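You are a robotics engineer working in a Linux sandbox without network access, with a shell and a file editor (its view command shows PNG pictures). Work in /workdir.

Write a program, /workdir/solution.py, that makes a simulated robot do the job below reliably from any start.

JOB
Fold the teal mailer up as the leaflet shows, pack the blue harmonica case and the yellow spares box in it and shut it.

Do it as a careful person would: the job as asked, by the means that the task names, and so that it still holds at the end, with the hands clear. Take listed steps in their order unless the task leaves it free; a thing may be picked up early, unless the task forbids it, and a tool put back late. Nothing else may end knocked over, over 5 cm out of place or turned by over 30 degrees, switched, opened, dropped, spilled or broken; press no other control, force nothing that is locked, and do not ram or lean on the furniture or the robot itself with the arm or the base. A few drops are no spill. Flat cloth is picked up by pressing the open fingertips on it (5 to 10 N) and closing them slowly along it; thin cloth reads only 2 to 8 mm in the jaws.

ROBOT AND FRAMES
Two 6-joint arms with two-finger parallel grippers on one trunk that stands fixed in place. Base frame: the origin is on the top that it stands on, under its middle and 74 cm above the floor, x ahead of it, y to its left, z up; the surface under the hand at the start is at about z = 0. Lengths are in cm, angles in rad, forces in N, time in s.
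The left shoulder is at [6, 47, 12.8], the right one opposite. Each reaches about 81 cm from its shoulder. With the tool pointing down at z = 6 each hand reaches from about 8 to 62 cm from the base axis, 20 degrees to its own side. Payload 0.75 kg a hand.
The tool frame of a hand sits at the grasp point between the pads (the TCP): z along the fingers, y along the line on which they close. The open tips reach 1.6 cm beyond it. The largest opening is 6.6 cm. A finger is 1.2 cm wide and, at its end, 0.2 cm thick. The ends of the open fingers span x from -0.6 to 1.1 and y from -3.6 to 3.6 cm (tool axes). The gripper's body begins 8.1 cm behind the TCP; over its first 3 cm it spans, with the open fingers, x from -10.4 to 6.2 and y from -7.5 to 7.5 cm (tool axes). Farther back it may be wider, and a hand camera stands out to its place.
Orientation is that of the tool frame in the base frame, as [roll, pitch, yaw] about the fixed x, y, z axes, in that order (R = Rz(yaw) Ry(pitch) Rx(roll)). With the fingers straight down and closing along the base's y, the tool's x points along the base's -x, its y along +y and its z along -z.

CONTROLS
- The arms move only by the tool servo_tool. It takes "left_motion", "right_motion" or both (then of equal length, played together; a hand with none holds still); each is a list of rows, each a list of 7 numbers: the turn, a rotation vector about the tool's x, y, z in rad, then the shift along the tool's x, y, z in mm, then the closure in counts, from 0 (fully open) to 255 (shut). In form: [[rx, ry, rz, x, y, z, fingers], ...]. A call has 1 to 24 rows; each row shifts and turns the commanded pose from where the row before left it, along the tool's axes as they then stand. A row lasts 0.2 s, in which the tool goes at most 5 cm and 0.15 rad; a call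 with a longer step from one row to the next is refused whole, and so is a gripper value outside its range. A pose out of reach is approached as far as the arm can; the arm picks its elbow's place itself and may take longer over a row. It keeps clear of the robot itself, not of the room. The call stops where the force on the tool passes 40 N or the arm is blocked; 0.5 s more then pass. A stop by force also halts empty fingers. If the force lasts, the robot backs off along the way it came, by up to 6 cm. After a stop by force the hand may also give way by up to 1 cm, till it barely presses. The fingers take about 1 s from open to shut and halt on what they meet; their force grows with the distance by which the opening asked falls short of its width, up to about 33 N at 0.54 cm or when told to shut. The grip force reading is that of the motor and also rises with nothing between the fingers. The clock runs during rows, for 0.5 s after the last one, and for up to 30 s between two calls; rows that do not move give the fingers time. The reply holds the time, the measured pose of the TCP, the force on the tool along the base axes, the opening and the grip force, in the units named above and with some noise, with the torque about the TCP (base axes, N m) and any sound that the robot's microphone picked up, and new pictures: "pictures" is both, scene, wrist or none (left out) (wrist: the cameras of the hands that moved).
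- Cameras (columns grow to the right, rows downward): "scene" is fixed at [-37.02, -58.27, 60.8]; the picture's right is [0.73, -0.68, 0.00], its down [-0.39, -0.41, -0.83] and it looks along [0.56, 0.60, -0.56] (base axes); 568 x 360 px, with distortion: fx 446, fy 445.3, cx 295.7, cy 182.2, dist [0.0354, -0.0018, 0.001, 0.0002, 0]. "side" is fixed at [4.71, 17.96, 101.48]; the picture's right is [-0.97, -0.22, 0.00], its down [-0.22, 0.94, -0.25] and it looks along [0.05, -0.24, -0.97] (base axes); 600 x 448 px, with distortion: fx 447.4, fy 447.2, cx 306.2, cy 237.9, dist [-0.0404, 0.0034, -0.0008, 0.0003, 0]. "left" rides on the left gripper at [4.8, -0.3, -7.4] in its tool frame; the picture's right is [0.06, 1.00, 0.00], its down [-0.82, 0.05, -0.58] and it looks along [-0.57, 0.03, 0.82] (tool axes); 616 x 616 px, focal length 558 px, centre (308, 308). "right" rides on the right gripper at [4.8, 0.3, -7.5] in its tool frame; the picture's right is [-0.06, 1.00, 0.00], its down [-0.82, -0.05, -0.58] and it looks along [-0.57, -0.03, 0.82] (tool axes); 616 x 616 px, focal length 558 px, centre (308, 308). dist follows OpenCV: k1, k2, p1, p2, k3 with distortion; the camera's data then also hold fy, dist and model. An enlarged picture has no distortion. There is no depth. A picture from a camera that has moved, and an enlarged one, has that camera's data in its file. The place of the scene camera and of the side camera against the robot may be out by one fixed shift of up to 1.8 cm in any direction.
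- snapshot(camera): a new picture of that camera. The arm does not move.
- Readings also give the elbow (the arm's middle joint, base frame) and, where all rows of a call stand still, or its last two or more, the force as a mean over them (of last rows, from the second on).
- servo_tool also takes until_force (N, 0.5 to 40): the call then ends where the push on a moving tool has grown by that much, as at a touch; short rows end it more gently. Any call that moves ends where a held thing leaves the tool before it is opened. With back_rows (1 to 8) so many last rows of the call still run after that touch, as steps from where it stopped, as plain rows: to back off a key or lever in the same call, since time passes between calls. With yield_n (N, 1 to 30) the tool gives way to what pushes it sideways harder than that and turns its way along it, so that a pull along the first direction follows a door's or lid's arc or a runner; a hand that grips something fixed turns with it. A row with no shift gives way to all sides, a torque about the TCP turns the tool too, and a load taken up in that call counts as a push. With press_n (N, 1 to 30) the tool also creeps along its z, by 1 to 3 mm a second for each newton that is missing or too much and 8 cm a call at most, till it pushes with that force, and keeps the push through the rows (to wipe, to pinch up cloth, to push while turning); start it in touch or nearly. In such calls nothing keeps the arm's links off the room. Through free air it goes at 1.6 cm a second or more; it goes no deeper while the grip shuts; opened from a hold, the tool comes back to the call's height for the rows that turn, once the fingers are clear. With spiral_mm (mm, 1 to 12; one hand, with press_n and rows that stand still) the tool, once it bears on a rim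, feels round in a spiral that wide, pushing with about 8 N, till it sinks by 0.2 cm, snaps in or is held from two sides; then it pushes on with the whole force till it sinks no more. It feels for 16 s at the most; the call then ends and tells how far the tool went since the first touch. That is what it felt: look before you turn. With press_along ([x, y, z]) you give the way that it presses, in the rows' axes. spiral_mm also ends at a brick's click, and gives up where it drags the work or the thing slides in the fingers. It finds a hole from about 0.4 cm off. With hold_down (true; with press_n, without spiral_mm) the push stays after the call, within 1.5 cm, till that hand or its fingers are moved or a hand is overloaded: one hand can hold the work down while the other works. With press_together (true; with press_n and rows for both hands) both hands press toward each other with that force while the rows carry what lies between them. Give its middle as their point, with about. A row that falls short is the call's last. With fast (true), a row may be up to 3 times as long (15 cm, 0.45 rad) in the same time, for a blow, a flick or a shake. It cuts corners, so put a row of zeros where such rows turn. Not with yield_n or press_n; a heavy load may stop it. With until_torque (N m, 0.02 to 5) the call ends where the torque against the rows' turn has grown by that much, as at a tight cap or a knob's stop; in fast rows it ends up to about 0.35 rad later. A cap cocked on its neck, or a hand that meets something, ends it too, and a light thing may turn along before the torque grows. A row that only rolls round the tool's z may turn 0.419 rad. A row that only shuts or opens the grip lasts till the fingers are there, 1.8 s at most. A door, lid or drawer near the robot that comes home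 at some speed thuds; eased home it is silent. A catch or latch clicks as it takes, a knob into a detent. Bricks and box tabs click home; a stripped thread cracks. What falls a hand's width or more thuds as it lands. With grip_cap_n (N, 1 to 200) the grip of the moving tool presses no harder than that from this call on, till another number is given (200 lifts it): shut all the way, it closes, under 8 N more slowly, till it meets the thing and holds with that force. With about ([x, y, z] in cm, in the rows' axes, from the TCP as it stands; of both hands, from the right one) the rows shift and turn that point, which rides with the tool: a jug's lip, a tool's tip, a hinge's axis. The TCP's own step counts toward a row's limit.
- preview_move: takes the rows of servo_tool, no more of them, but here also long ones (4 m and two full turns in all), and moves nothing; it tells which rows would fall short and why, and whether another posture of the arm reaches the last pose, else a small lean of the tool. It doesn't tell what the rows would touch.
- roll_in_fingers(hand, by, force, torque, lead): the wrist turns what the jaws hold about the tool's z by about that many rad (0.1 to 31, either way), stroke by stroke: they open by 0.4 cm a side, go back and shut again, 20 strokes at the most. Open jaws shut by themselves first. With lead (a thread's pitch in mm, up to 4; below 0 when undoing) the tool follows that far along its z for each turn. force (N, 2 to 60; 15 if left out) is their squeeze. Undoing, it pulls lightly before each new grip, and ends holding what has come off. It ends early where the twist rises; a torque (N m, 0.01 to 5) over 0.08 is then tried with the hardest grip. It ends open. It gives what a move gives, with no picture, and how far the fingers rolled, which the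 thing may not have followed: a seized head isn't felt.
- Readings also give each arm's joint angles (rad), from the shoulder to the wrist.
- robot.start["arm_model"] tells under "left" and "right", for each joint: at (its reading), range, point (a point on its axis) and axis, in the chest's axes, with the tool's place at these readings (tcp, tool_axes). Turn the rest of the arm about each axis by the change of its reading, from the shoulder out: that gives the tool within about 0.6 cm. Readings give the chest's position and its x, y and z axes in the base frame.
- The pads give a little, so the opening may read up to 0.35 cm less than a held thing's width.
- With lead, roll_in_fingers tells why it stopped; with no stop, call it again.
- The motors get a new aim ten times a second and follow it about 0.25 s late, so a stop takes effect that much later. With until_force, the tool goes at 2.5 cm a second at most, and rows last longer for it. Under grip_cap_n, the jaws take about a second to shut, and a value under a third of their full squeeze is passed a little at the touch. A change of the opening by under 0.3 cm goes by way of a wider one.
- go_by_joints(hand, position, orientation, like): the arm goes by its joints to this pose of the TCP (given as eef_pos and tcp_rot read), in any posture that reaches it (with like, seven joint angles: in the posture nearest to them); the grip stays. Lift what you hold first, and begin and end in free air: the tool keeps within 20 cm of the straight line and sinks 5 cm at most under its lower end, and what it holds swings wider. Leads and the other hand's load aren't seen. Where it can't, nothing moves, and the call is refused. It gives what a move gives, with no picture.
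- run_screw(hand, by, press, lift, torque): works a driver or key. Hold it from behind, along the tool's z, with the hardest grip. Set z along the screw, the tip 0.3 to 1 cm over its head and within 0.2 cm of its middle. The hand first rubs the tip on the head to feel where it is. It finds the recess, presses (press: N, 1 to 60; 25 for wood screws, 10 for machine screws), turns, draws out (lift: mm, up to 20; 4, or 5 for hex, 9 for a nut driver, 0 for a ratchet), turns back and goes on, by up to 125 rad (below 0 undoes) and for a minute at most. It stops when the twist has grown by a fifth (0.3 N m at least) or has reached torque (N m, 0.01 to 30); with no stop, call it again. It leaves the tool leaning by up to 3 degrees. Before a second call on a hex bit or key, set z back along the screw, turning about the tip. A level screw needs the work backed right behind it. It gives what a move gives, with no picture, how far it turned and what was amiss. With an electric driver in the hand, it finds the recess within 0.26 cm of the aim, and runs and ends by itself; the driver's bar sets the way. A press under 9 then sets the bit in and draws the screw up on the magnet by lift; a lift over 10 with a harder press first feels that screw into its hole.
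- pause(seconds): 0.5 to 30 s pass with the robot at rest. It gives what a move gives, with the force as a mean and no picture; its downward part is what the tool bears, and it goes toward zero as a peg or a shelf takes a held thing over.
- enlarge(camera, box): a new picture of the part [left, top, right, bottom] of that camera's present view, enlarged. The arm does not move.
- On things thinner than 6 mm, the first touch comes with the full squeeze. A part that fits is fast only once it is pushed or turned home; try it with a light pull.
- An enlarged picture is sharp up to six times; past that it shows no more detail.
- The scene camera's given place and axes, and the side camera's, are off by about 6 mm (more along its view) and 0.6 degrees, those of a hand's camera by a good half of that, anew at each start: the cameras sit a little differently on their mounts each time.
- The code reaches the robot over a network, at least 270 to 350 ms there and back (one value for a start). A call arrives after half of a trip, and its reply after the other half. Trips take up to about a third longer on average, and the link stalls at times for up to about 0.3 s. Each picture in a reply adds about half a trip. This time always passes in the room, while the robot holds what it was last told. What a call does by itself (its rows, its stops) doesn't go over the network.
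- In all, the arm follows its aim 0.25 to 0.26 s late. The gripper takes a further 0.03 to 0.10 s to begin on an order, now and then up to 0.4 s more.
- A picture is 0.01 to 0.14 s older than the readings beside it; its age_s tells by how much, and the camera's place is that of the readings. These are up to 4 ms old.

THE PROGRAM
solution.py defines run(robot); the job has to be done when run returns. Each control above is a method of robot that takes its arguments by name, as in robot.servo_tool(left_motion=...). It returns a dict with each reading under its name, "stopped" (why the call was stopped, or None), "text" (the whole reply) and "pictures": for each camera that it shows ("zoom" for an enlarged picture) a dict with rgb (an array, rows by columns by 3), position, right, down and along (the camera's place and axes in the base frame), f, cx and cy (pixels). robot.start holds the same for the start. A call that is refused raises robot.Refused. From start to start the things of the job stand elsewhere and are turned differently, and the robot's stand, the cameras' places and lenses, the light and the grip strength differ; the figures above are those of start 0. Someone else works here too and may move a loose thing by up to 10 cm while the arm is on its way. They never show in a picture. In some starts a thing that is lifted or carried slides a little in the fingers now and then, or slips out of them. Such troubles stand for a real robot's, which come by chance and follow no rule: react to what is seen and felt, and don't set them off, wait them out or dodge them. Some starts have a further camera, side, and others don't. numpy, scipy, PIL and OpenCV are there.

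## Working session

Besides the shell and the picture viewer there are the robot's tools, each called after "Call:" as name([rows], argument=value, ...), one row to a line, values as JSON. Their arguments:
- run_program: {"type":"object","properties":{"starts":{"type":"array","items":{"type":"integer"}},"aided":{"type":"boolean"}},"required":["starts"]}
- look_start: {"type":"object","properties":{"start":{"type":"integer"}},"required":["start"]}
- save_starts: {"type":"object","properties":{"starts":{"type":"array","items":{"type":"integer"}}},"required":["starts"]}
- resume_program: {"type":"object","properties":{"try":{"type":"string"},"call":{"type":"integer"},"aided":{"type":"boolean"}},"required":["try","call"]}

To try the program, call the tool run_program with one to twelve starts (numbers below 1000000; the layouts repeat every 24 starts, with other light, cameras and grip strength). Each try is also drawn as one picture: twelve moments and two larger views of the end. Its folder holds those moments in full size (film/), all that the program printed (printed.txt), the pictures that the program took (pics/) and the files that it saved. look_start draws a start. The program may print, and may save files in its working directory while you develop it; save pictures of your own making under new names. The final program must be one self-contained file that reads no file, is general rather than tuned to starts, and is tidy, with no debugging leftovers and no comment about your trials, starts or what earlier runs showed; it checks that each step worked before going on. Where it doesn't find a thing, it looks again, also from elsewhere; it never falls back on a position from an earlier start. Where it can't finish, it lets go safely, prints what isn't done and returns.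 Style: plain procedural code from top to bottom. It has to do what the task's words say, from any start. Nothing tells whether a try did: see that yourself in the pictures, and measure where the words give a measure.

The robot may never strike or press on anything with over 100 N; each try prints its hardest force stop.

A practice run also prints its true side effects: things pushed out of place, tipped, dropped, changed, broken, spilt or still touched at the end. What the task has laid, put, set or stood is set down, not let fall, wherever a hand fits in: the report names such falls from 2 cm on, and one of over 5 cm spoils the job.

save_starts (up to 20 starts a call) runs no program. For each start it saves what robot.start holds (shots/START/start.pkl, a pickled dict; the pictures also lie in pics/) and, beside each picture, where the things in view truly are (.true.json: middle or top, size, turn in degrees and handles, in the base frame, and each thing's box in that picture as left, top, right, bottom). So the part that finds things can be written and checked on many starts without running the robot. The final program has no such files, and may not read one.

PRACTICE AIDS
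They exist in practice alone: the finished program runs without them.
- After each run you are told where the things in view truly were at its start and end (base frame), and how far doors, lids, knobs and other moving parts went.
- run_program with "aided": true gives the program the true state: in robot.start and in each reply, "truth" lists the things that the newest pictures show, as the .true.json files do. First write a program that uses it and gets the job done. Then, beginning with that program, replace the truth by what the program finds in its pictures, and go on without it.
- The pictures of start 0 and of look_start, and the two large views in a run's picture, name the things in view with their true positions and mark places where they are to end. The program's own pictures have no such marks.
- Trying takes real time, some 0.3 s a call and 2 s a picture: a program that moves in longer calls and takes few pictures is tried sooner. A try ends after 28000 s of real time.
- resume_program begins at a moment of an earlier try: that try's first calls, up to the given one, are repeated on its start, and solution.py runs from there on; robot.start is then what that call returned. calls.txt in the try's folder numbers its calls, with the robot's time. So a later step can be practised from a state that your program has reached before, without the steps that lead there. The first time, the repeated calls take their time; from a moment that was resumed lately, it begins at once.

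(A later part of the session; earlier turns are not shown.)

```bash
cd /workdir && cat src/f_start.py src/g_hold.py
```

```text
# ---------------------------------------------------------------- finding the blank

# Views from which each arm's errors show best: spot on the blank, lean of the tool, distance of the camera.
SURVEY = {'right': [((7, -13), (-180, 40, -90), 32), ((13, -10), (-75, 90, 30), 32), ((7, 13), (-135, 70, 30), 26),
                    ((7, -13), (0, 50, 150), 20), ((7, 13), (-30, 50, 150), 32), ((22, 0), (-105, 30, 180), 32)],
          'left': [((13, 10), (90, 30, -150), 32), ((7, -13), (75, 40, 120), 32), ((7, 13), (45, 40, 90), 32),
                   ((7, 13), (75, 70, -60), 26), ((7, 13), (135, 50, -90), 32), ((7, 13), (90, 70, 30), 32)]}
BENCH = np.array([(x, y, 0.) for x in range(-8, 40) for y in range(-46, 46)])


def aim_camera(hand, point, R, distance):
    place, axes = MOUNT[hand]
    return point - R @ (place + distance * axes[:, 2]), R, OPEN, np.zeros(3)


def park(robot, hand):
    s = SIDE[hand]
    travel(robot, hand, (vec(27, 28 * s - 9, 19), lean(90 * s, 80, 0), OPEN, np.zeros(3)))


def search_blank(views):
    """Try the flat blank, turned every way, on the teal that the views show on the bench."""
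    teal = sum(pixels_of(view['teal'], project(view, KNOWN, BENCH)[0]) for view in views) > 0.5
    if teal.sum() < 200:
        return False
    KNOWN['place'] = np.median(BENCH[teal], axis=0)
    spreads = {'place': vec(4, 4, 12)}
    tries = [climb(lambda x: card_votes(views, varied(spreads, x)), vec(-1.5 * cosd(a), -1.5 * sind(a), a / 12),
                   (1, 0.5, 0.25)) for a in range(-180, 180, 30)]
    x, area = max(tries, key=lambda found: found[1])
    KNOWN.update(varied(spreads, x))
    return area > 400


def calibrate(views):
    """Fit the arms' and the cameras' errors together with the flat blank's place."""
    for hand in HANDS:
        fit_fingers(hand, [view for view in views if view['camera'] == hand])
    spreads = {'place': vec(3, 3, 3), **{hand + ' arm': np.repeat((0.025, 0.25), (6, 3)) for hand in HANDS}}
    close = [view for view in views if view['camera'] in HANDS]
    x = climb(lambda x: card_votes(close, varied(spreads, x)) - 5 * x @ x, np.zeros(21), (1, 0.5, 0.25))[0]
    spreads.update({camera + ' camera': np.repeat((0.1, 0.006) if camera in HANDS else (1.3, 0.01), 3) for camera in CAMERAS})
    fitting, seen = fit_edges(views, spreads, np.r_[x, np.zeros(6 * len(CAMERAS))], (4, 3, 2, 2, 1.5, 1, 0.7, 0.5, 0.4, 0.4))
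    return fitting > max(400, 0.85 * seen)


def find_mailer(robot):
    fixed = [camera for camera in CAMERAS if camera not in HANDS]
    for attempt in range(3):
        KNOWN.update({key: 0 * value for key, value in KNOWN.items()})
        for hand in HANDS:
            park(robot, hand)
        if not search_blank([take_view(robot, camera, BENCH) for camera in (CAMERAS if attempt else fixed)]):
            continue
        views = []
        for hand, survey in SURVEY.items():
            B, origin = box_frame()
            for spot, leaning, distance in survey:
                aim = aim_camera(hand, origin + B @ vec(*spot, 0), lean(*leaning), distance)
                if clearances(hand, [aim])[0] > 2:
                    travel(robot, hand, aim)
                    views.append(take_view(robot, hand, None))
            park(robot, hand)
        if calibrate(views + all_views(robot, card_points())):
            return
    raise Failed('the flat mailer is not to be seen clearly')


# ---------------------------------------------------------------- holding the card and lifting its flaps

END = {'back': 1, 'front': -1}


def pin(robot, hand, spot, R, opening):
    """Press the card onto the bench at that spot."""
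    travel(robot, hand, aim_at((*spot, 1.5), R, opening))
    settle(robot, hand, within=0.4)
    move(robot, {hand: [aim_at((*spot, 0.5), R, opening, (0, 0, -force)) for force in (0, 7)]}, speed=3)
    bear_down(robot, hand)


def slide(robot, hands, place, *folds):
    move(robot, {hand: [carried(hand, place)] for hand in hands}, speed=6)
    KNOWN['place'] = vec(*place)
    look(robot, *folds)


def flap_aim(flap, angle, beyond, elevation, opening, up=0.0, force=0):
    """The outer fingertip that far beyond the free edge of a flap (crease point, direction, length, tool's roll)."""
    crease, azimuth, length, roll = flap
    R = lean(azimuth, elevation, roll)
    way = vec(cosd(azimuth) * cosd(angle), sind(azimuth) * cosd(angle), sind(angle))
    return aim_at(vec(*crease, 0.05 + up) + (length + beyond) * way, R, opening, (0, 0, -force), -np.sign(R[2, 1]))


def shut(aim):
    return aim[0], aim[1], 0.0, aim[3]


def pry(robot, hand, flap):
    """Press one fingertip against the edge of a flat flap and swing it up, so that it stays a little raised."""
    travel(robot, hand, flap_aim(flap, 0, 0.7, 80, OPEN, 3))
    move(robot, {hand: [flap_aim(flap, 0, 0.7, 80, OPEN, 1)]})
    settle(robot, hand, within=0.25)
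    move(robot, {hand: [flap_aim(flap, 0, 0.7, 80, OPEN, 0, 3), flap_aim(flap, 0, -0.1, 80, OPEN, 0, 2)]}, speed=3)
    move(robot, {hand: [shut(flap_aim(flap, 0, -0.3, 80, 5, 0, 2))] * 2}, speed=1, grip_cap_n=6)
    if width(hand) < 3.8:
        move(robot, {hand: [flap_aim(flap, 0, 1, 80, OPEN, 0.5)] * 3}, speed=3, grip_cap_n=200)
        return
    move(robot, {hand: [shut(flap_aim(flap, a, a / 150 - 0.35, 80, 5)) for a in (3, 12, 24, 36, 48, 50, 50, 50)]})
    move(robot, {hand: [flap_aim(flap, 50, 0.7, 80, OPEN)] * 2}, speed=5, grip_cap_n=200)


def pick_up_flap(robot, hand, flap, pinch):
    """Pry the flap, slip a finger under it, raise it and pinch it."""
    for _ in range(4):
        pry(robot, hand, flap)
        move(robot, {hand: [flap_aim(flap, 0, 1.1, 48, OPEN, up) for up in (3, 0.45)]}, by_joints=True)
        settle(robot, hand, within=0.25)
        under = [flap_aim(flap, a, -1.1, 48, OPEN, 0.45 * (a == 0)) for a in (0, 20, 35, 48)]
        if move(robot, {hand: under + [flap_aim(flap, 48, -2.4, 50, 3.5)]}, speed=4):
            move(robot, {hand: pinch()}, speed=3)
            if width(hand) > 0.1:
                return
        look(robot)
    raise Failed('a flap does not come up from the bench')


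# ---------------------------------------------------------------- front and back walls

def square_up(robot):
    """Drag the blank to where both hands reach it, clear of the robot's feet."""
    R, place = lean(-90, 80, 0), (9, -16.5, 0)
    approach(robot, lambda: {'right': aim_at((7.5, 0, 3), R, OPEN)})
    for _ in range(5):
        pin(robot, 'right', (7.5, 0), R, OPEN)
        slide(robot, ['right'], place + 0.15 * (place - KNOWN['place']))
        if np.all(np.abs(KNOWN['place'] - place) < (1, 1, 4)):
            return
    need(np.all(np.abs(KNOWN['place'] - place) < (3, 3, 12)), 'the blank does not slide')


def ear_grip(wall, ear, slant=40, opening=0.0, finger=0):
    """The left hand on the left back ear, with the back wall and the ear at those angles."""
    R, t = panel_frames({'back': wall, 'left back ear': ear})['left back ear']
    return aim_at(t + R @ (9, 12.8, -0.25 * abs(finger)), R @ lean(90 - slant, 0, 90), opening, finger=finger)


def raise_back_wall(robot):
    """Lift the wall by its ear, carry the blank forward by it, and bend the wall far over so that it stays up."""
    pin(robot, 'right', (9.5, -5), lean(-90, 65, 0), OPEN)
    travel(robot, 'left', aim_at((9, 17, 8), lean(90, 65, 90), OPEN))
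    look(robot)
    under = -np.sign(lean(90, 45, 90)[2, 1])
    pick_up_flap(robot, 'left', ((9, EAR_V), 90, 5.2, 90), lambda: [ear_grip(0, 55, 0, 3.5, under)]
                 + [ear_grip(0, 55, 40, w, under) for w in (3.5, 2.5, 1.5, 0.6)] + [ear_grip(0, 55)] * 3)
    travel(robot, 'right', aim_at((12, -19, 7), lean(-60, 60, 0), OPEN))
    move(robot, {'left': [ear_grip(a, 55 - a / 6.5) for a in range(5, 66, 5)]}, speed=4)

    KNOWN['place'] = led_to = vec(27.3, -18, 6)
    move(robot, {'left': [ear_grip(65, ear) for ear in range(45, -1, -5)], 'right': [shifted('right', (0, -2, 6))]}, speed=8)
    swung = lambda a, opening=0: ear_grip(a, np.interp(a, (65, 90, 110, 130, 150), (0, -15, -32, -45, -50)), 40, opening)
    move(robot, {'left': [swung(a) for a in range(68, 161, 4)]}, speed=5)
    KNOWN.update({'back': 143, 'left back ear': -40, 'place': led_to + (-2.8, 0.6, -11)})
    look(robot, 'back', 'left back ear')
    need(width('left') > 0.1 and KNOWN['back'] > 120, 'the back wall slipped from the fingers')

    behind = lambda a, up: aim_at(on_panel('back', {'back': a}, (HALF_U + 5.8, -4, -0.25)) + (0, 0, up), lean(-60, 65, -30))
    travel(robot, 'right', behind(KNOWN['back'] - 2, 2))
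    move(robot, {'right': [behind(157, 0)]}, speed=3)
    robot.pause(seconds=3)
    move(robot, {'right': [behind(143, 3)]}, speed=6)
    pin(robot, 'right', (1, -17.3), lean(-55, 52, 0), 0)

    lies_at = KNOWN['place']
    KNOWN['place'] = led_to + 0.36 * (lies_at - led_to)
    move(robot, {'left': [swung(a) for a in range(152, 127, -4)]}, speed=5, grip_cap_n=10)
    move(robot, {'left': [swung(a) for a in range(124, 107, -4)]}, speed=5, grip_cap_n=4)
    easing = [swung(a, w) for a, w in ((106, 0.6), (102, 1), (98, 1.5), (94, 2), (90, 3), (90, 4))]
    move(robot, {'left': easing + [drawn_back(easing[-1], 5)]}, speed=5, grip_cap_n=200)
    KNOWN.update({'back': 86, 'left back ear': -10, 'right back ear': -15, 'place': lies_at})
    look(robot, 'back', 'lid', 'left back ear', 'right back ear')
    need(KNOWN['back'] > 70, 'the back wall does not stay up')


def front_push(angle, force=0, gap=0.0):
    """The right hand's shut tips on the outside of the front wall, just below its edge."""
    way, steep = lambda a: vec(-cosd(a), 0, sind(a)), max(angle, 70)
    point = (-HALF_U, 8, CARD / 2) + WALL * way(angle) - 1.3 * way(steep) + (0.3 + gap) * way(steep - 90)
    point[2] = max(point[2], 0.7)
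    return aim_at(point, lean(205, np.interp(angle, (40, 100), (45, 54)), 60), 0, force * way(angle + 90))


def raise_front_wall(robot):
    pin(robot, 'left', (0, 13.5), lean(90, 43, 0), OPEN)
    slide(robot, HANDS, (25.5, -20, 0))
    for _ in range(6):
        if KNOWN['front'] < 15:
            pry(robot, 'right', ((-HALF_U, 8.6), 180, WALL, 90))
            KNOWN['front'] = 20
        else:
            start = int(KNOWN['front'])
            pin(robot, 'left', (1, 16), lean(90, 45, 0), OPEN)
            travel(robot, 'right', front_push(start + 7, gap=2.5))
            move(robot, {'right': [front_push(start - 8, gap=1)]}, speed=6)
            settle(robot, 'right', within=0.3)
            move(robot, {'right': [front_push(a) for a in range(start - 8, 150, 5)] + [front_push(150, 12)]}, speed=6)
            robot.pause(seconds=6)
            move(robot, {'right': [front_push(a) for a in range(150, 84, -10)] + [front_push(80, gap=1.5)]}, speed=8)
            KNOWN['front'] = 87
        look(robot, 'front', 'back', 'lid')
        if KNOWN['front'] > 74:
            return
    raise Failed('the front wall does not stay up')


# ---------------------------------------------------------------- ears and side walls

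# The tool's lean while it sweeps an ear in, at the ear's angles -30, 5, 40, 75, 110 and 150.
SWEEP = {'left back': [(70, 45, -40), (90, 40, -15), (95, 45, 0), (95, 50, 20), (120, 50, 10), (140, 50, -10)],
         'left front': [(135, 65, 30), (130, 55, 35), (145, 50, 10), (130, 50, 35), (120, 50, 45), (120, 60, 55)],
         'right back': [(-100, 45, 40), (-90, 35, 10), (-85, 35, 10), (-100, 35, 0), (-110, 35, -15), (-120, 35, -15)],
         'right front': [(-85, 45, 15), (-85, 40, 5), (-90, 40, -15), (-90, 40, -10), (-95, 35, -20), (-85, 32, -30)]}


def ear_push(hand, wall, angle):
    ear = f'{hand} {wall} ear'
    R = lean(*[np.interp(angle, (-30, 5, 40, 75, 110, 150), column) for column in zip(*SWEEP[f'{hand} {wall}'])])
    height = np.interp(angle, (35, 95), (2, 3.5))
    return aim_at(on_panel(ear, {ear: angle}, (END[wall] * (HALF_U + height), SIDE[hand] * (EAR_V + 3.9), -0.5)), R)


def watching(hand):
    return aim_at((0, 23 * SIDE[hand], 9), lean(90 * SIDE[hand], 60, 0), OPEN)


def fold_ears(robot, hand):
    """Sweep each ear of that side far in; it springs back to about square."""
    ears = {wall: f'{hand} {wall} ear' for wall in END}
    for _ in range(4):
        travel(robot, hand, watching(hand))
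        look(robot, 'back', 'lid', 'front', *ears.values())
        outside = [wall for wall, ear in ears.items() if KNOWN[ear] < 68]
        if not outside:
            return
        for wall in outside:
            start = int(KNOWN[ears[wall]]) - 30
            travel(robot, hand, ear_push(hand, wall, start - (20 if ears[wall] == 'right front ear' else 0)))
            move(robot, {hand: [ear_push(hand, wall, a) for a in (*range(start, 150, 10), 150)]}, speed=6)
            robot.pause(seconds=3)
            move(robot, {hand: [ear_push(hand, wall, a) for a in range(140, 59, -20)]}, speed=8)
            KNOWN[ears[wall]] = 82
    raise Failed(f'the {hand} ears do not stay in')


def side_grip(hand, outer, bend, opening=0.0):
    """The hand on the inner wall's end; while it is open, its lower finger lies against the card."""
    s, folds = SIDE[hand], {hand + ' outer': outer, hand + ' top': bend / 2, hand + ' inner': bend / 2}
    R, loose = lean(90 * s, outer + bend, 90 * s), opening > 0
    return aim_at(on_panel(hand + ' inner', folds, (-3, 23.1 * s, -0.25 * loose)), R, opening, finger=-np.sign(R[2, 1]) * loose)


def lift_side(robot, hand):
    """Bend the flat side up far enough for a finger to get behind it."""
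    s = SIDE[hand]
    pick_up_flap(robot, hand, ((-3, 18.3 * s), 90 * s, 7.35, 90 * s),
                 lambda: [side_grip(hand, 0, 50, w) for w in (3.5, 2.5, 1.5, 0.6, 0, 0, 0)])
    move(robot, {hand: [side_grip(hand, a, 50 - a / 2) for a in (*range(5, 70, 5), *[70] * 10)]}, speed=6)
    tip, R, _, push = side_grip(hand, 45, 22)
    lowering = [side_grip(hand, 60, 18), side_grip(hand, 50, 20)] + [(tip, R, w, push) for w in (0, 2.5, 2.5, 2.5)]
    move(robot, {hand: lowering + [drawn_back(lowering[-1], 4)]}, speed=6)
    KNOWN.update({hand + ' outer': 38, hand + ' top': 20})
    look(robot, hand + ' outer', hand + ' top')
    need(KNOWN[hand + ' outer'] > 20, f'the {hand} side does not stay raised')


def nudge_back_wall(robot):
    """Set the back wall upright, so that its ear lies low enough for the side to roll over it."""
    behind = lambda a: aim_at(on_panel('back', {'back': a}, (HALF_U + 11.5, 10.5, -0.45)), lean(60, 40, -50))
    for target in (92, 100, 110):
        travel(robot, 'left', behind(min(58, KNOWN['back'] - 15)))
        move(robot, {'left': [behind(75), behind(target)]}, speed=4)
        move(robot, {'left': [behind(70)]}, speed=6)
        KNOWN['back'] = 86
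        look(robot, 'back', 'lid')
        if KNOWN['back'] > 82:
            return


def roll_push(hand, outer, bend, gap=0.25):
    """One fingertip on the inner wall's back as it rolls over; the other finger ends outside the outer wall."""
    s, top = SIDE[hand], min(0.6 * bend, 80)
    folds = {hand + ' outer': outer, hand + ' top': top, hand + ' inner': bend - top}
    point = on_panel(hand + ' inner', folds, (-1.3, s * np.interp(bend, (30, 100, 170), (22.9, 23.5, 24.3)), -gap))
    R = lean(90 * s, np.interp(outer + bend, (185, 235), (62, 90)), -90 * s)
    return aim_at(point, R, OPEN if bend < 90 else min(OPEN, 10.6 - s * point[1]), finger=-np.sign(s * R[1, 1]))


def wall_foot(hand, z=1.3, opening=0.0, elevation=90):
    s = SIDE[hand]
    return aim_at((-1.3, 10.05 * s, z), lean(90 * s, elevation, -90 * s), opening)


def roll_side(robot, hand):
    """Raise the outer wall, roll the inner one over the ears and squeeze till its tabs are home. Keeps hold."""
    travel(robot, hand, roll_push(hand, KNOWN[hand + ' outer'] - 8, 20, 1))
    move(robot, {hand: [roll_push(hand, a, 20) for a in range(40, 91, 10)]
                 + [roll_push(hand, 90, a) for a in range(30, 101, 10)]}, speed=5)
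    move(robot, {hand: [roll_push(hand, 90, a) for a in range(110, 151, 10)]}, speed=3)
    move(robot, {hand: [roll_push(hand, 90, a) for a in range(155, 176, 5)] + [wall_foot(hand)] * 3}, speed=2)
    KNOWN.update({f'{hand} {name}': 90 for name in ('outer', 'top', 'inner', 'back ear', 'front ear')})
    for _ in range(4):
        move(robot, {hand: [wall_foot(hand, 0.9, 0, 97), wall_foot(hand, 0.9)]}, speed=2)
        move(robot, {hand: [wall_foot(hand, 0.9, 5)] * 4})
        move(robot, {hand: [wall_foot(hand)] * 4})
        if 0.7 < width(hand) < 0.9:
            return
    raise Failed(f'the tabs of the {hand} wall do not go home')


def build_left_wall(robot):
    front = lambda z, opening, out=0: aim_at((-HALF_U - out, -5.5, z), lean(-90, 70, 180), opening)
    travel(robot, 'right', front(9.5, 3.5, 0.6))
    move(robot, {'right': [front(5, 3.5, 0.4), front(4.8, 3.5)]}, speed=6)
    settle(robot, 'right', within=0.2)
    move(robot, {'right': [front(4.8, w) for w in (2.5, 1.5, 0.6, 0, 0)] + [front(4.6, 0)]})
    need(width('right') > 0.1, 'the front wall is not in the fingers')
    KNOWN['front'] = 90
    travel(robot, 'left', watching('left'))
    slide(robot, ['right'], (23, -17, 0))
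    fold_ears(robot, 'left')
    lift_side(robot, 'left')
    nudge_back_wall(robot)
    roll_side(robot, 'left')
    move(robot, {'right': [shifted('right', opening=3.5)] * 4 + [shifted('right', (0, -2, 7), 3.5)]})


def build_right_wall(robot):
    look(robot, 'back', 'front')
    slide(robot, ['left'], (26, -3, 6))
    fold_ears(robot, 'right')
    lift_side(robot, 'right')
    slide(robot, ['left'], (26, -3, -10))
    roll_side(robot, 'right')
    move(robot, {'left': [wall_foot('left', z, 4) for z in (1.3, 1.3, 1.3, 10)]})
    travel(robot, 'left', aim_at((-6, 18, 12), lean(90, 80, 0), OPEN))
    slide(robot, ['right'], (24.5, -3, 0), 'back', 'front')
    move(robot, {'right': [shifted('right', opening=4)] * 3 + [shifted('right', (-0.7, 0, 8.5), 4)]})
```

```bash
cd /workdir && cat src/h_pack.py src/i_lid.py src/z_run.py; cat mk.sh seg.sh brief.sh
```

```text
# ---------------------------------------------------------------- packing

# Size, and where it goes in the mailer: u, and how far the tool tips forward there to stay clear of the lid.
GOODS = {'yellow spares box': (vec(16.8, 3.8, 1.8), 3.15, 22), 'blue harmonica case': (vec(17, 4, 2.8), -1.1, 0)}
CUBE = np.array([np.roll([(a, b, c) for a, b in oblong(-0.5, 0.5, -0.5, 0.5)], axis, 1)
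                 for axis in range(3) for c in (-0.5, 0.5)]) + (0, 0, 0.5)


def colour_of(name, view):
    r, g, b = cv2.GaussianBlur(view['rgb'].astype(np.float32), (0, 0), 1).transpose(2, 0, 1)
    if name.startswith('yellow'):
        return (g - b > 0.42 * (g + b + 15)) & (r > g) & (r < 1.7 * g)
    return (b - r > 0.12 * (b + r + 15)) & (b > 1.15 * g)


def goods_faces(name, place):
    B, origin = box_frame(place)
    return list(origin + (0, 0, 0.35) + CUBE * GOODS[name][0] @ B.T)


def fit_goods(name, views, guesses):
    """The place (x, y, heading) at which the thing covers most of its colour, and how much that is, in square cm."""
    middle, rims, votes = vec(*guesses[0][:2], 1.5), card_rims(KNOWN), []
    for view in views:
        hiding = [p for p, _, normal in rims if (normal @ (view['position'] - p[0])) * (normal @ (middle - p[0])) < 0]
        against = (0.2 + 0.8 * (view['teal'] | view['bare'])) * (1 - cover(view, KNOWN, hiding, 1))
        pixel = 2 * np.linalg.norm(view['position'] - middle) / view['f']
        weight = pixel ** 2 * (1 if view['camera'] in HANDS else 0.3)
        votes.append(weight * cv2.resize(np.where(colour_of(name, view), 1, -against), None, None, 0.5, 0.5, cv2.INTER_AREA))
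    scale = vec(1, 1, 8)
    score = lambda x: sum(np.sum(vote * cover(view, KNOWN, goods_faces(name, x * scale), 2)) for view, vote in zip(views, votes))
    x, area = climb(score, max((guess / scale for guess in guesses), key=score), (2, 1, 0.5, 0.2, 0.1, 0.05))
    return x * scale, area


def search_goods(robot, name):
    """Look over the whole bench, with the left hand's camera from one side after the other."""
    for spot, azimuth in (((9, 22), 10), ((18, 15), 60), ((20, 0), 90)):
        travel(robot, 'left', aim_camera('left', vec(*spot, 0), lean(azimuth, 105, 0), 33))
        views = all_views(robot, BENCH)
        seen = sum(pixels_of(colour_of(name, view), project(view, KNOWN, BENCH + (0, 0, 2.5))[0]) for view in views)
        crowd = ndimage.gaussian_filter(seen.reshape(len(set(BENCH[:, 0])), -1), 3, mode='constant')
        place, area = fit_goods(name, views, [BENCH[crowd.argmax()] + (0, 0, a) for a in range(0, 180, 15)])
        if area > 20:
            return place
    raise Failed(f'the {name} is not to be seen')


def goods_grip(name, place, tilt, up, opening):
    """The left hand across the thing's middle, tipped along the thing's length."""
    B, origin = box_frame(place)
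    R, height = B @ lean(0, 90 - tilt, 0), GOODS[name][0][2]
    return origin + (0, 0, 0.4 + max(0.6, height - 1.6) + up) - 0.35 * R[:, 0], R, opening, np.zeros(3)


def pick_goods(robot, name):
    """Gives the tool's tilt on the thing, or None if it is not in the fingers."""
    place = search_goods(robot, name)
    for _ in range(4):
        choices = [(place + (0, 0, a), tilt) for tilt in (0, -12, 12) for a in (0, 180)]
        place, tilt = max(choices, key=lambda c: min(clearances('left', [goods_grip(name, *c, 5, OPEN)])[0], 2.5))
        travel(robot, 'left', goods_grip(name, place, tilt, 5, OPEN))
        before, (place, area) = place, fit_goods(name, all_views(robot, np.vstack(goods_faces(name, place))), [place])
        if area < 15:
            return None
        if np.all(np.abs(place - before) < (1, 1, 8)):
            break
    move(robot, {'left': [goods_grip(name, place, tilt, up, 6) for up in (3, 0)]}, speed=6)
    settle(robot, 'left', within=0.2)
    move(robot, {'left': [goods_grip(name, place, tilt, 0, 0)] * 4})
    LAST['carrying'] = 1.4 < width('left') < 4.4
    if LAST['carrying'] and move(robot, {'left': [goods_grip(name, place, tilt, 11, 0)]}, speed=12) and width('left') > 1.4:
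        return tilt
    return None


def stow_goods(robot, name, tilt):
    (_, breadth, height), u, tip_over = GOODS[name]
    held_at = max(0.6, height - 1.6)
    down = CARD + held_at * cosd(tip_over) + breadth / 2 * sind(tip_over)
    inside = lambda u, z, a, opening=0: aim_at((u, 0, z), turn_y(-np.radians(a)) @ lean(90, 90 - tilt, 0), opening)
    if not move(robot, {'left': [aim_at((-5, 8, 13), lean(90, 90 - tilt, 0))]}, by_joints=True):
        return False
    look(robot)
    move(robot, {'left': [inside(-2.8, 11, 0)]})
    settle(robot, 'left', within=0.2)
    entry = -2.2 + 0.14 * tip_over, 7, tip_over
    if width('left') < 1.4 or not move(robot, {'left': [inside(*entry), inside(u - 0.4, down + 1.5, tip_over)]}, speed=6):
        return False
    settle(robot, 'left')
    move(robot, {'left': [inside(u, down, tip_over)]}, speed=3)
    settle(robot, 'left', within=0.3)
    move(robot, {'left': [inside(u - 0.01 * tip_over, down, tip_over, breadth + 0.6)] * 4})
    move(robot, {'left': [inside(*entry, breadth + 0.6), inside(-2.8, 10, 0, breadth + 0.6), inside(-2.8, 13, 0, OPEN)]}, speed=8)
    look(robot)
    B, origin = box_frame()
    place, area = fit_goods(name, LAST['views'], [origin + B @ (u, 0, 0) + (0, 0, KNOWN['place'][2] + 90)])
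    return area > 10 and np.all(np.abs((place - origin)[:2] @ B[:2, :2]) < (4.5, 1.5))


def pack_goods(robot):
    travel(robot, 'right', aim_at((3, -25, 9), lean(-90, 70, 0), OPEN))
    for name in GOODS:
        for _ in range(4):
            tilt = pick_goods(robot, name)
            stowed = tilt is not None and stow_goods(robot, name, tilt)
            LAST['carrying'] = False
            if stowed:
                break
        need(stowed, f'the {name} does not get into the mailer')


# ---------------------------------------------------------------- the lid

def wall_grip(hand, z, opening):
    s = SIDE[hand]
    return aim_at((-1.4 - 0.36 * z, 10 * s, z), turn_y(np.radians(-20)) @ lean(90 * s, 90, -90 * s), opening)


def hold_side_wall(robot, hand):
    approach(robot, lambda: {hand: wall_grip(hand, 9.5, 3.2)})
    settle(robot, hand, within=0.3)
    move(robot, {hand: [wall_grip(hand, 4, 3.2)]}, speed=8)
    settle(robot, hand, within=0.2)
    move(robot, {hand: [wall_grip(hand, 4, 0)] * 4})
    need(0.5 < width(hand) < 1.3, f'the {hand} wall is not in the fingers')


def release_side_wall(robot, hand):
    opened = shifted(hand, opening=3.2)
    move(robot, {hand: [opened] * 3 + [drawn_back(opened, 6)]})


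def tuck_grip(angle, opening=0.0):
    R, t = panel_frames({'tuck': angle})['tuck']
    return aim_at(t + R @ (TUCK_U + 3, 6.8, 0), R @ lean(90, 0, -90), opening)


def wing_grip(hand, angle, opening=0.0):
    s, (R, t) = SIDE[hand], panel_frames({hand + ' wing': angle})[hand + ' wing']
    slant = np.interp(angle, (50, 105), (34, 42))
    return aim_at(t + R @ (LID_U + 5.9, s * (LID_V + 4.6), 0), R @ lean(s * slant, 0, 90 * s), opening)


def crease(robot, hand, flap, grip):
    """Pinch a flap of the upright lid and bend it past square; it springs back about half the way."""
    for _ in range(3):
        start = int(KNOWN[flap])
        travel(robot, hand, drawn_back(grip(start, 5), 4.5))
        move(robot, {hand: [grip(start, 5)]}, speed=8)
        settle(robot, hand, within=0.3)
        move(robot, {hand: [grip(start)] * 5})
        if width(hand) > 0.1:
            move(robot, {hand: [grip(a) for a in (*range(start, 106, 5), *[106] * 6)]})
            move(robot, {hand: [grip(a) for a in range(100, 57, -6)]})
            KNOWN[flap] = 54
        opened = shifted(hand, opening=2.5)
        move(robot, {hand: [opened] * 3 + [drawn_back(opened, 5)]})
        look(robot, flap, 'lid')
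        if KNOWN[flap] > 35:
            return
    raise Failed(f'the {flap} does not take a crease')


def crease_lid_flaps(robot):
    travel(robot, 'left', drawn_back(tuck_grip(0, 5), 7))
    hold_side_wall(robot, 'right')
    slide(robot, ['right'], (24.5, -3, 0), 'lid')
    crease(robot, 'left', 'tuck', tuck_grip)
    crease(robot, 'left', 'left wing', lambda *figures: wing_grip('left', *figures))
    hold_side_wall(robot, 'left')
    release_side_wall(robot, 'right')
    crease(robot, 'right', 'right wing', lambda *figures: wing_grip('right', *figures))
    release_side_wall(robot, 'left')


def straddle(hand, lid, wing, above=0.0):
    """One fingertip on the outside of the wing, the other on the tuck flap, by which it draws the lid down."""
    s, folds = SIDE[hand], {'lid': lid, hand + ' wing': wing, 'tuck': 55 + lid / 2}
    on_wing = on_panel(hand + ' wing', folds, (LID_U + 7.6, s * (LID_V + 3), -0.2))
    span = on_panel('tuck', folds, (TUCK_U + 2.5, 0, -0.2 - above)) - on_wing
    span[1] = -2.3 * s
    y, outward = unit(span), vec(0, s, lid / 130)
    z = -unit(outward - y * (y @ outward))
    flip = -np.sign(np.cross(y, z)[0])
    R = np.column_stack([flip * np.cross(y, z), flip * y, z])
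    return aim_at(on_wing, R, min(OPEN, np.linalg.norm(span) - 0.2), finger=-flip)


def lead_wings_in(robot):
    both = lambda way, speed: move(robot, {hand: [straddle(hand, *step) for step in way] for hand in HANDS}, speed=speed)
    approach(robot, lambda: {hand: drawn_back(straddle(hand, KNOWN['lid'], 55, 1.5), 2.5) for hand in HANDS})
    settle(robot, *HANDS, within=0.3)
    start = int(KNOWN['lid'])
    both([(start, wing, 1.5) for wing in (55, 70, 85, 100)], 3)
    both([(lid, 102 if lid < 44 else 98) for lid in (*range(start, 58, 4), 58)], 3)
    both([(56, 72), (45, 72, 1.5)], 5)
    move(robot, {hand: [drawn_back(straddle(hand, 40, 72, 1.5), 4)] for hand in HANDS}, speed=5)
    KNOWN.update({'lid': 34, 'left wing': 88, 'right wing': 88})
    look(robot, 'lid', 'tuck', 'left wing', 'right wing')
    need(KNOWN['lid'] > 20 and min(KNOWN['left wing'], KNOWN['right wing']) > 72, 'the wings are not inside')


def closing(angle, radius, finger, slope=38, opening=5.0, force=0):
    """The left hand astride the lid's front edge, with its front (-1) or rear (1) finger there round the lid's hinge."""
    y = vec(cosd(slope), 0, sind(slope))
    z = vec(sind(slope) * cosd(22), -sind(22), -cosd(slope) * cosd(22))
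    flip = np.sign(np.cross(y, z)[1])
    R = np.column_stack([flip * np.cross(y, z), flip * y, z])
    point = (HALF_U - radius * sind(angle), 0, WALL + CARD / 2 + radius * cosd(angle))
    return aim_at(point, R, opening, (0, 0, -force), flip * finger)


def shut_lid(robot):
    """With the right hand behind the mailer, one left finger leads the tuck flap in and the other presses the lid."""
    backing = lambda u: aim_at((u, 0, 6), lean(-55, 50, 0))
    approach(robot, lambda: {'right': backing(8.5), 'left': closing(KNOWN['lid'] + 15, 16, -1)}, 'lid')
    settle(robot, *HANDS, within=0.3)
    move(robot, {'right': [backing(6.3)]}, speed=3)
    leading = [(KNOWN['lid'] + 15, 13.8), *[(a, 10) for a in range(60, 81, 5)], (84, 10.1), (88, 10.3)]
    move(robot, {'left': [closing(*step, -1) for step in leading]}, speed=3)
    pressing = [closing(68, 8, 1, 30, 5.3), closing(72, 8.3, 1, 15, 6)] + [closing(a, 8.7, 1, 15, 6) for a in (78, 84, 90)]
    move(robot, {'left': pressing + [closing(90, 8.7, 1, 15, 6, 10)] * 12}, speed=3)
    move(robot, {hand: [drawn_back(ARM[hand]['aim'], 6)] for hand in HANDS}, speed=6)
    KNOWN.update({'lid': 88, 'tuck': 90})
    for hand in HANDS:
        park(robot, hand)
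    look(robot, 'lid', 'tuck', 'left wing', 'right wing')
    need(KNOWN['lid'] > 82 and KNOWN['tuck'] > 75, 'the lid does not stay shut')


# ---------------------------------------------------------------- the job

STEPS = [('find the mailer', find_mailer),
         ('square the blank up', square_up),
         ('raise the back wall', raise_back_wall),
         ('raise the front wall', raise_front_wall),
         ('build the left wall', build_left_wall),
         ('build the right wall', build_right_wall),
         ('pack the goods', pack_goods),
         ("crease the lid's flaps", crease_lid_flaps),
         ('lead the wings in', lead_wings_in),
         ('shut the lid', shut_lid)]


def let_go(robot):
    for hand in HANDS:
        opened = shifted(hand, opening=min(OPEN, width(hand) + 2))
        move(robot, {hand: [opened] * 4 + [drawn_back(opened, 6)]}, speed=6, grip_cap_n=200)
    for hand in HANDS:
        park(robot, hand)


def run(robot):
    wake(robot)
    for done, (_, step) in enumerate(STEPS):
        try:
            step(robot)
        except (Failed, robot.Refused) as trouble:
            print(f'Stopped: {trouble}. Not done:', ', '.join(what for what, _ in STEPS[done:]))
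            let_go(robot)
            return
    print('The mailer is folded, packed and shut.')
#!/bin/bash
# usage: [UNTIL=step] [NOSIDE=1] mk.sh [run_startN mark]
cd /workdir; (cat src/*.py dev/harness.py; if [ -n "$1" ]; then echo "RESUME=('$1','$2')"; else echo "RESUME=None"; fi; echo "UNTIL='$UNTIL'; NOSIDE=${NOSIDE:-0}; PEEK=${PEEK:-1}") > solution.py
[ -n "$1" ] && grep -H "mark $2 " runs/$1/printed.txt; python3 -c "compile(open('solution.py').read(),'s','exec')"
#!/bin/bash
# usage: seg.sh run from to -> log between those call numbers, without quiet travels and settles
awk -v a=$2 -v b=$3 '/^[0-9]+ /{n=$1} n>=a && n<=b && NF' /workdir/runs/$1/printed.txt | grep -vE "${SKIP:-(/settle|/travel|/bear_down|/anchor):.* w [0-9.]* *$|^[0-9]+ t=[0-9.]+ [^ ]* *$|^  |^Trace|^<run}" | sed -E 's/ t=[0-9.]+//; s/(raise|build)_(back|front|left|right)_wall\///; s/ [a-z_]+\/([a-z_]+:)/ \1/' | cut -c1-${W:-200}
#!/bin/bash
# usage: brief.sh N [pattern] -> short logs of the last N tries
for d in $(ls -d /workdir/runs/* | tail -$1); do echo "# $(basename $d)"; grep -E "${2:-SEE|CAL|FAILED|REFUSED|stop|reach|Error|lick|thud}" $d/printed.txt | sed -E 's/(raise|build)_(back|front|left|right)_wall\///' | cut -c1-${W:-170}; done
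```

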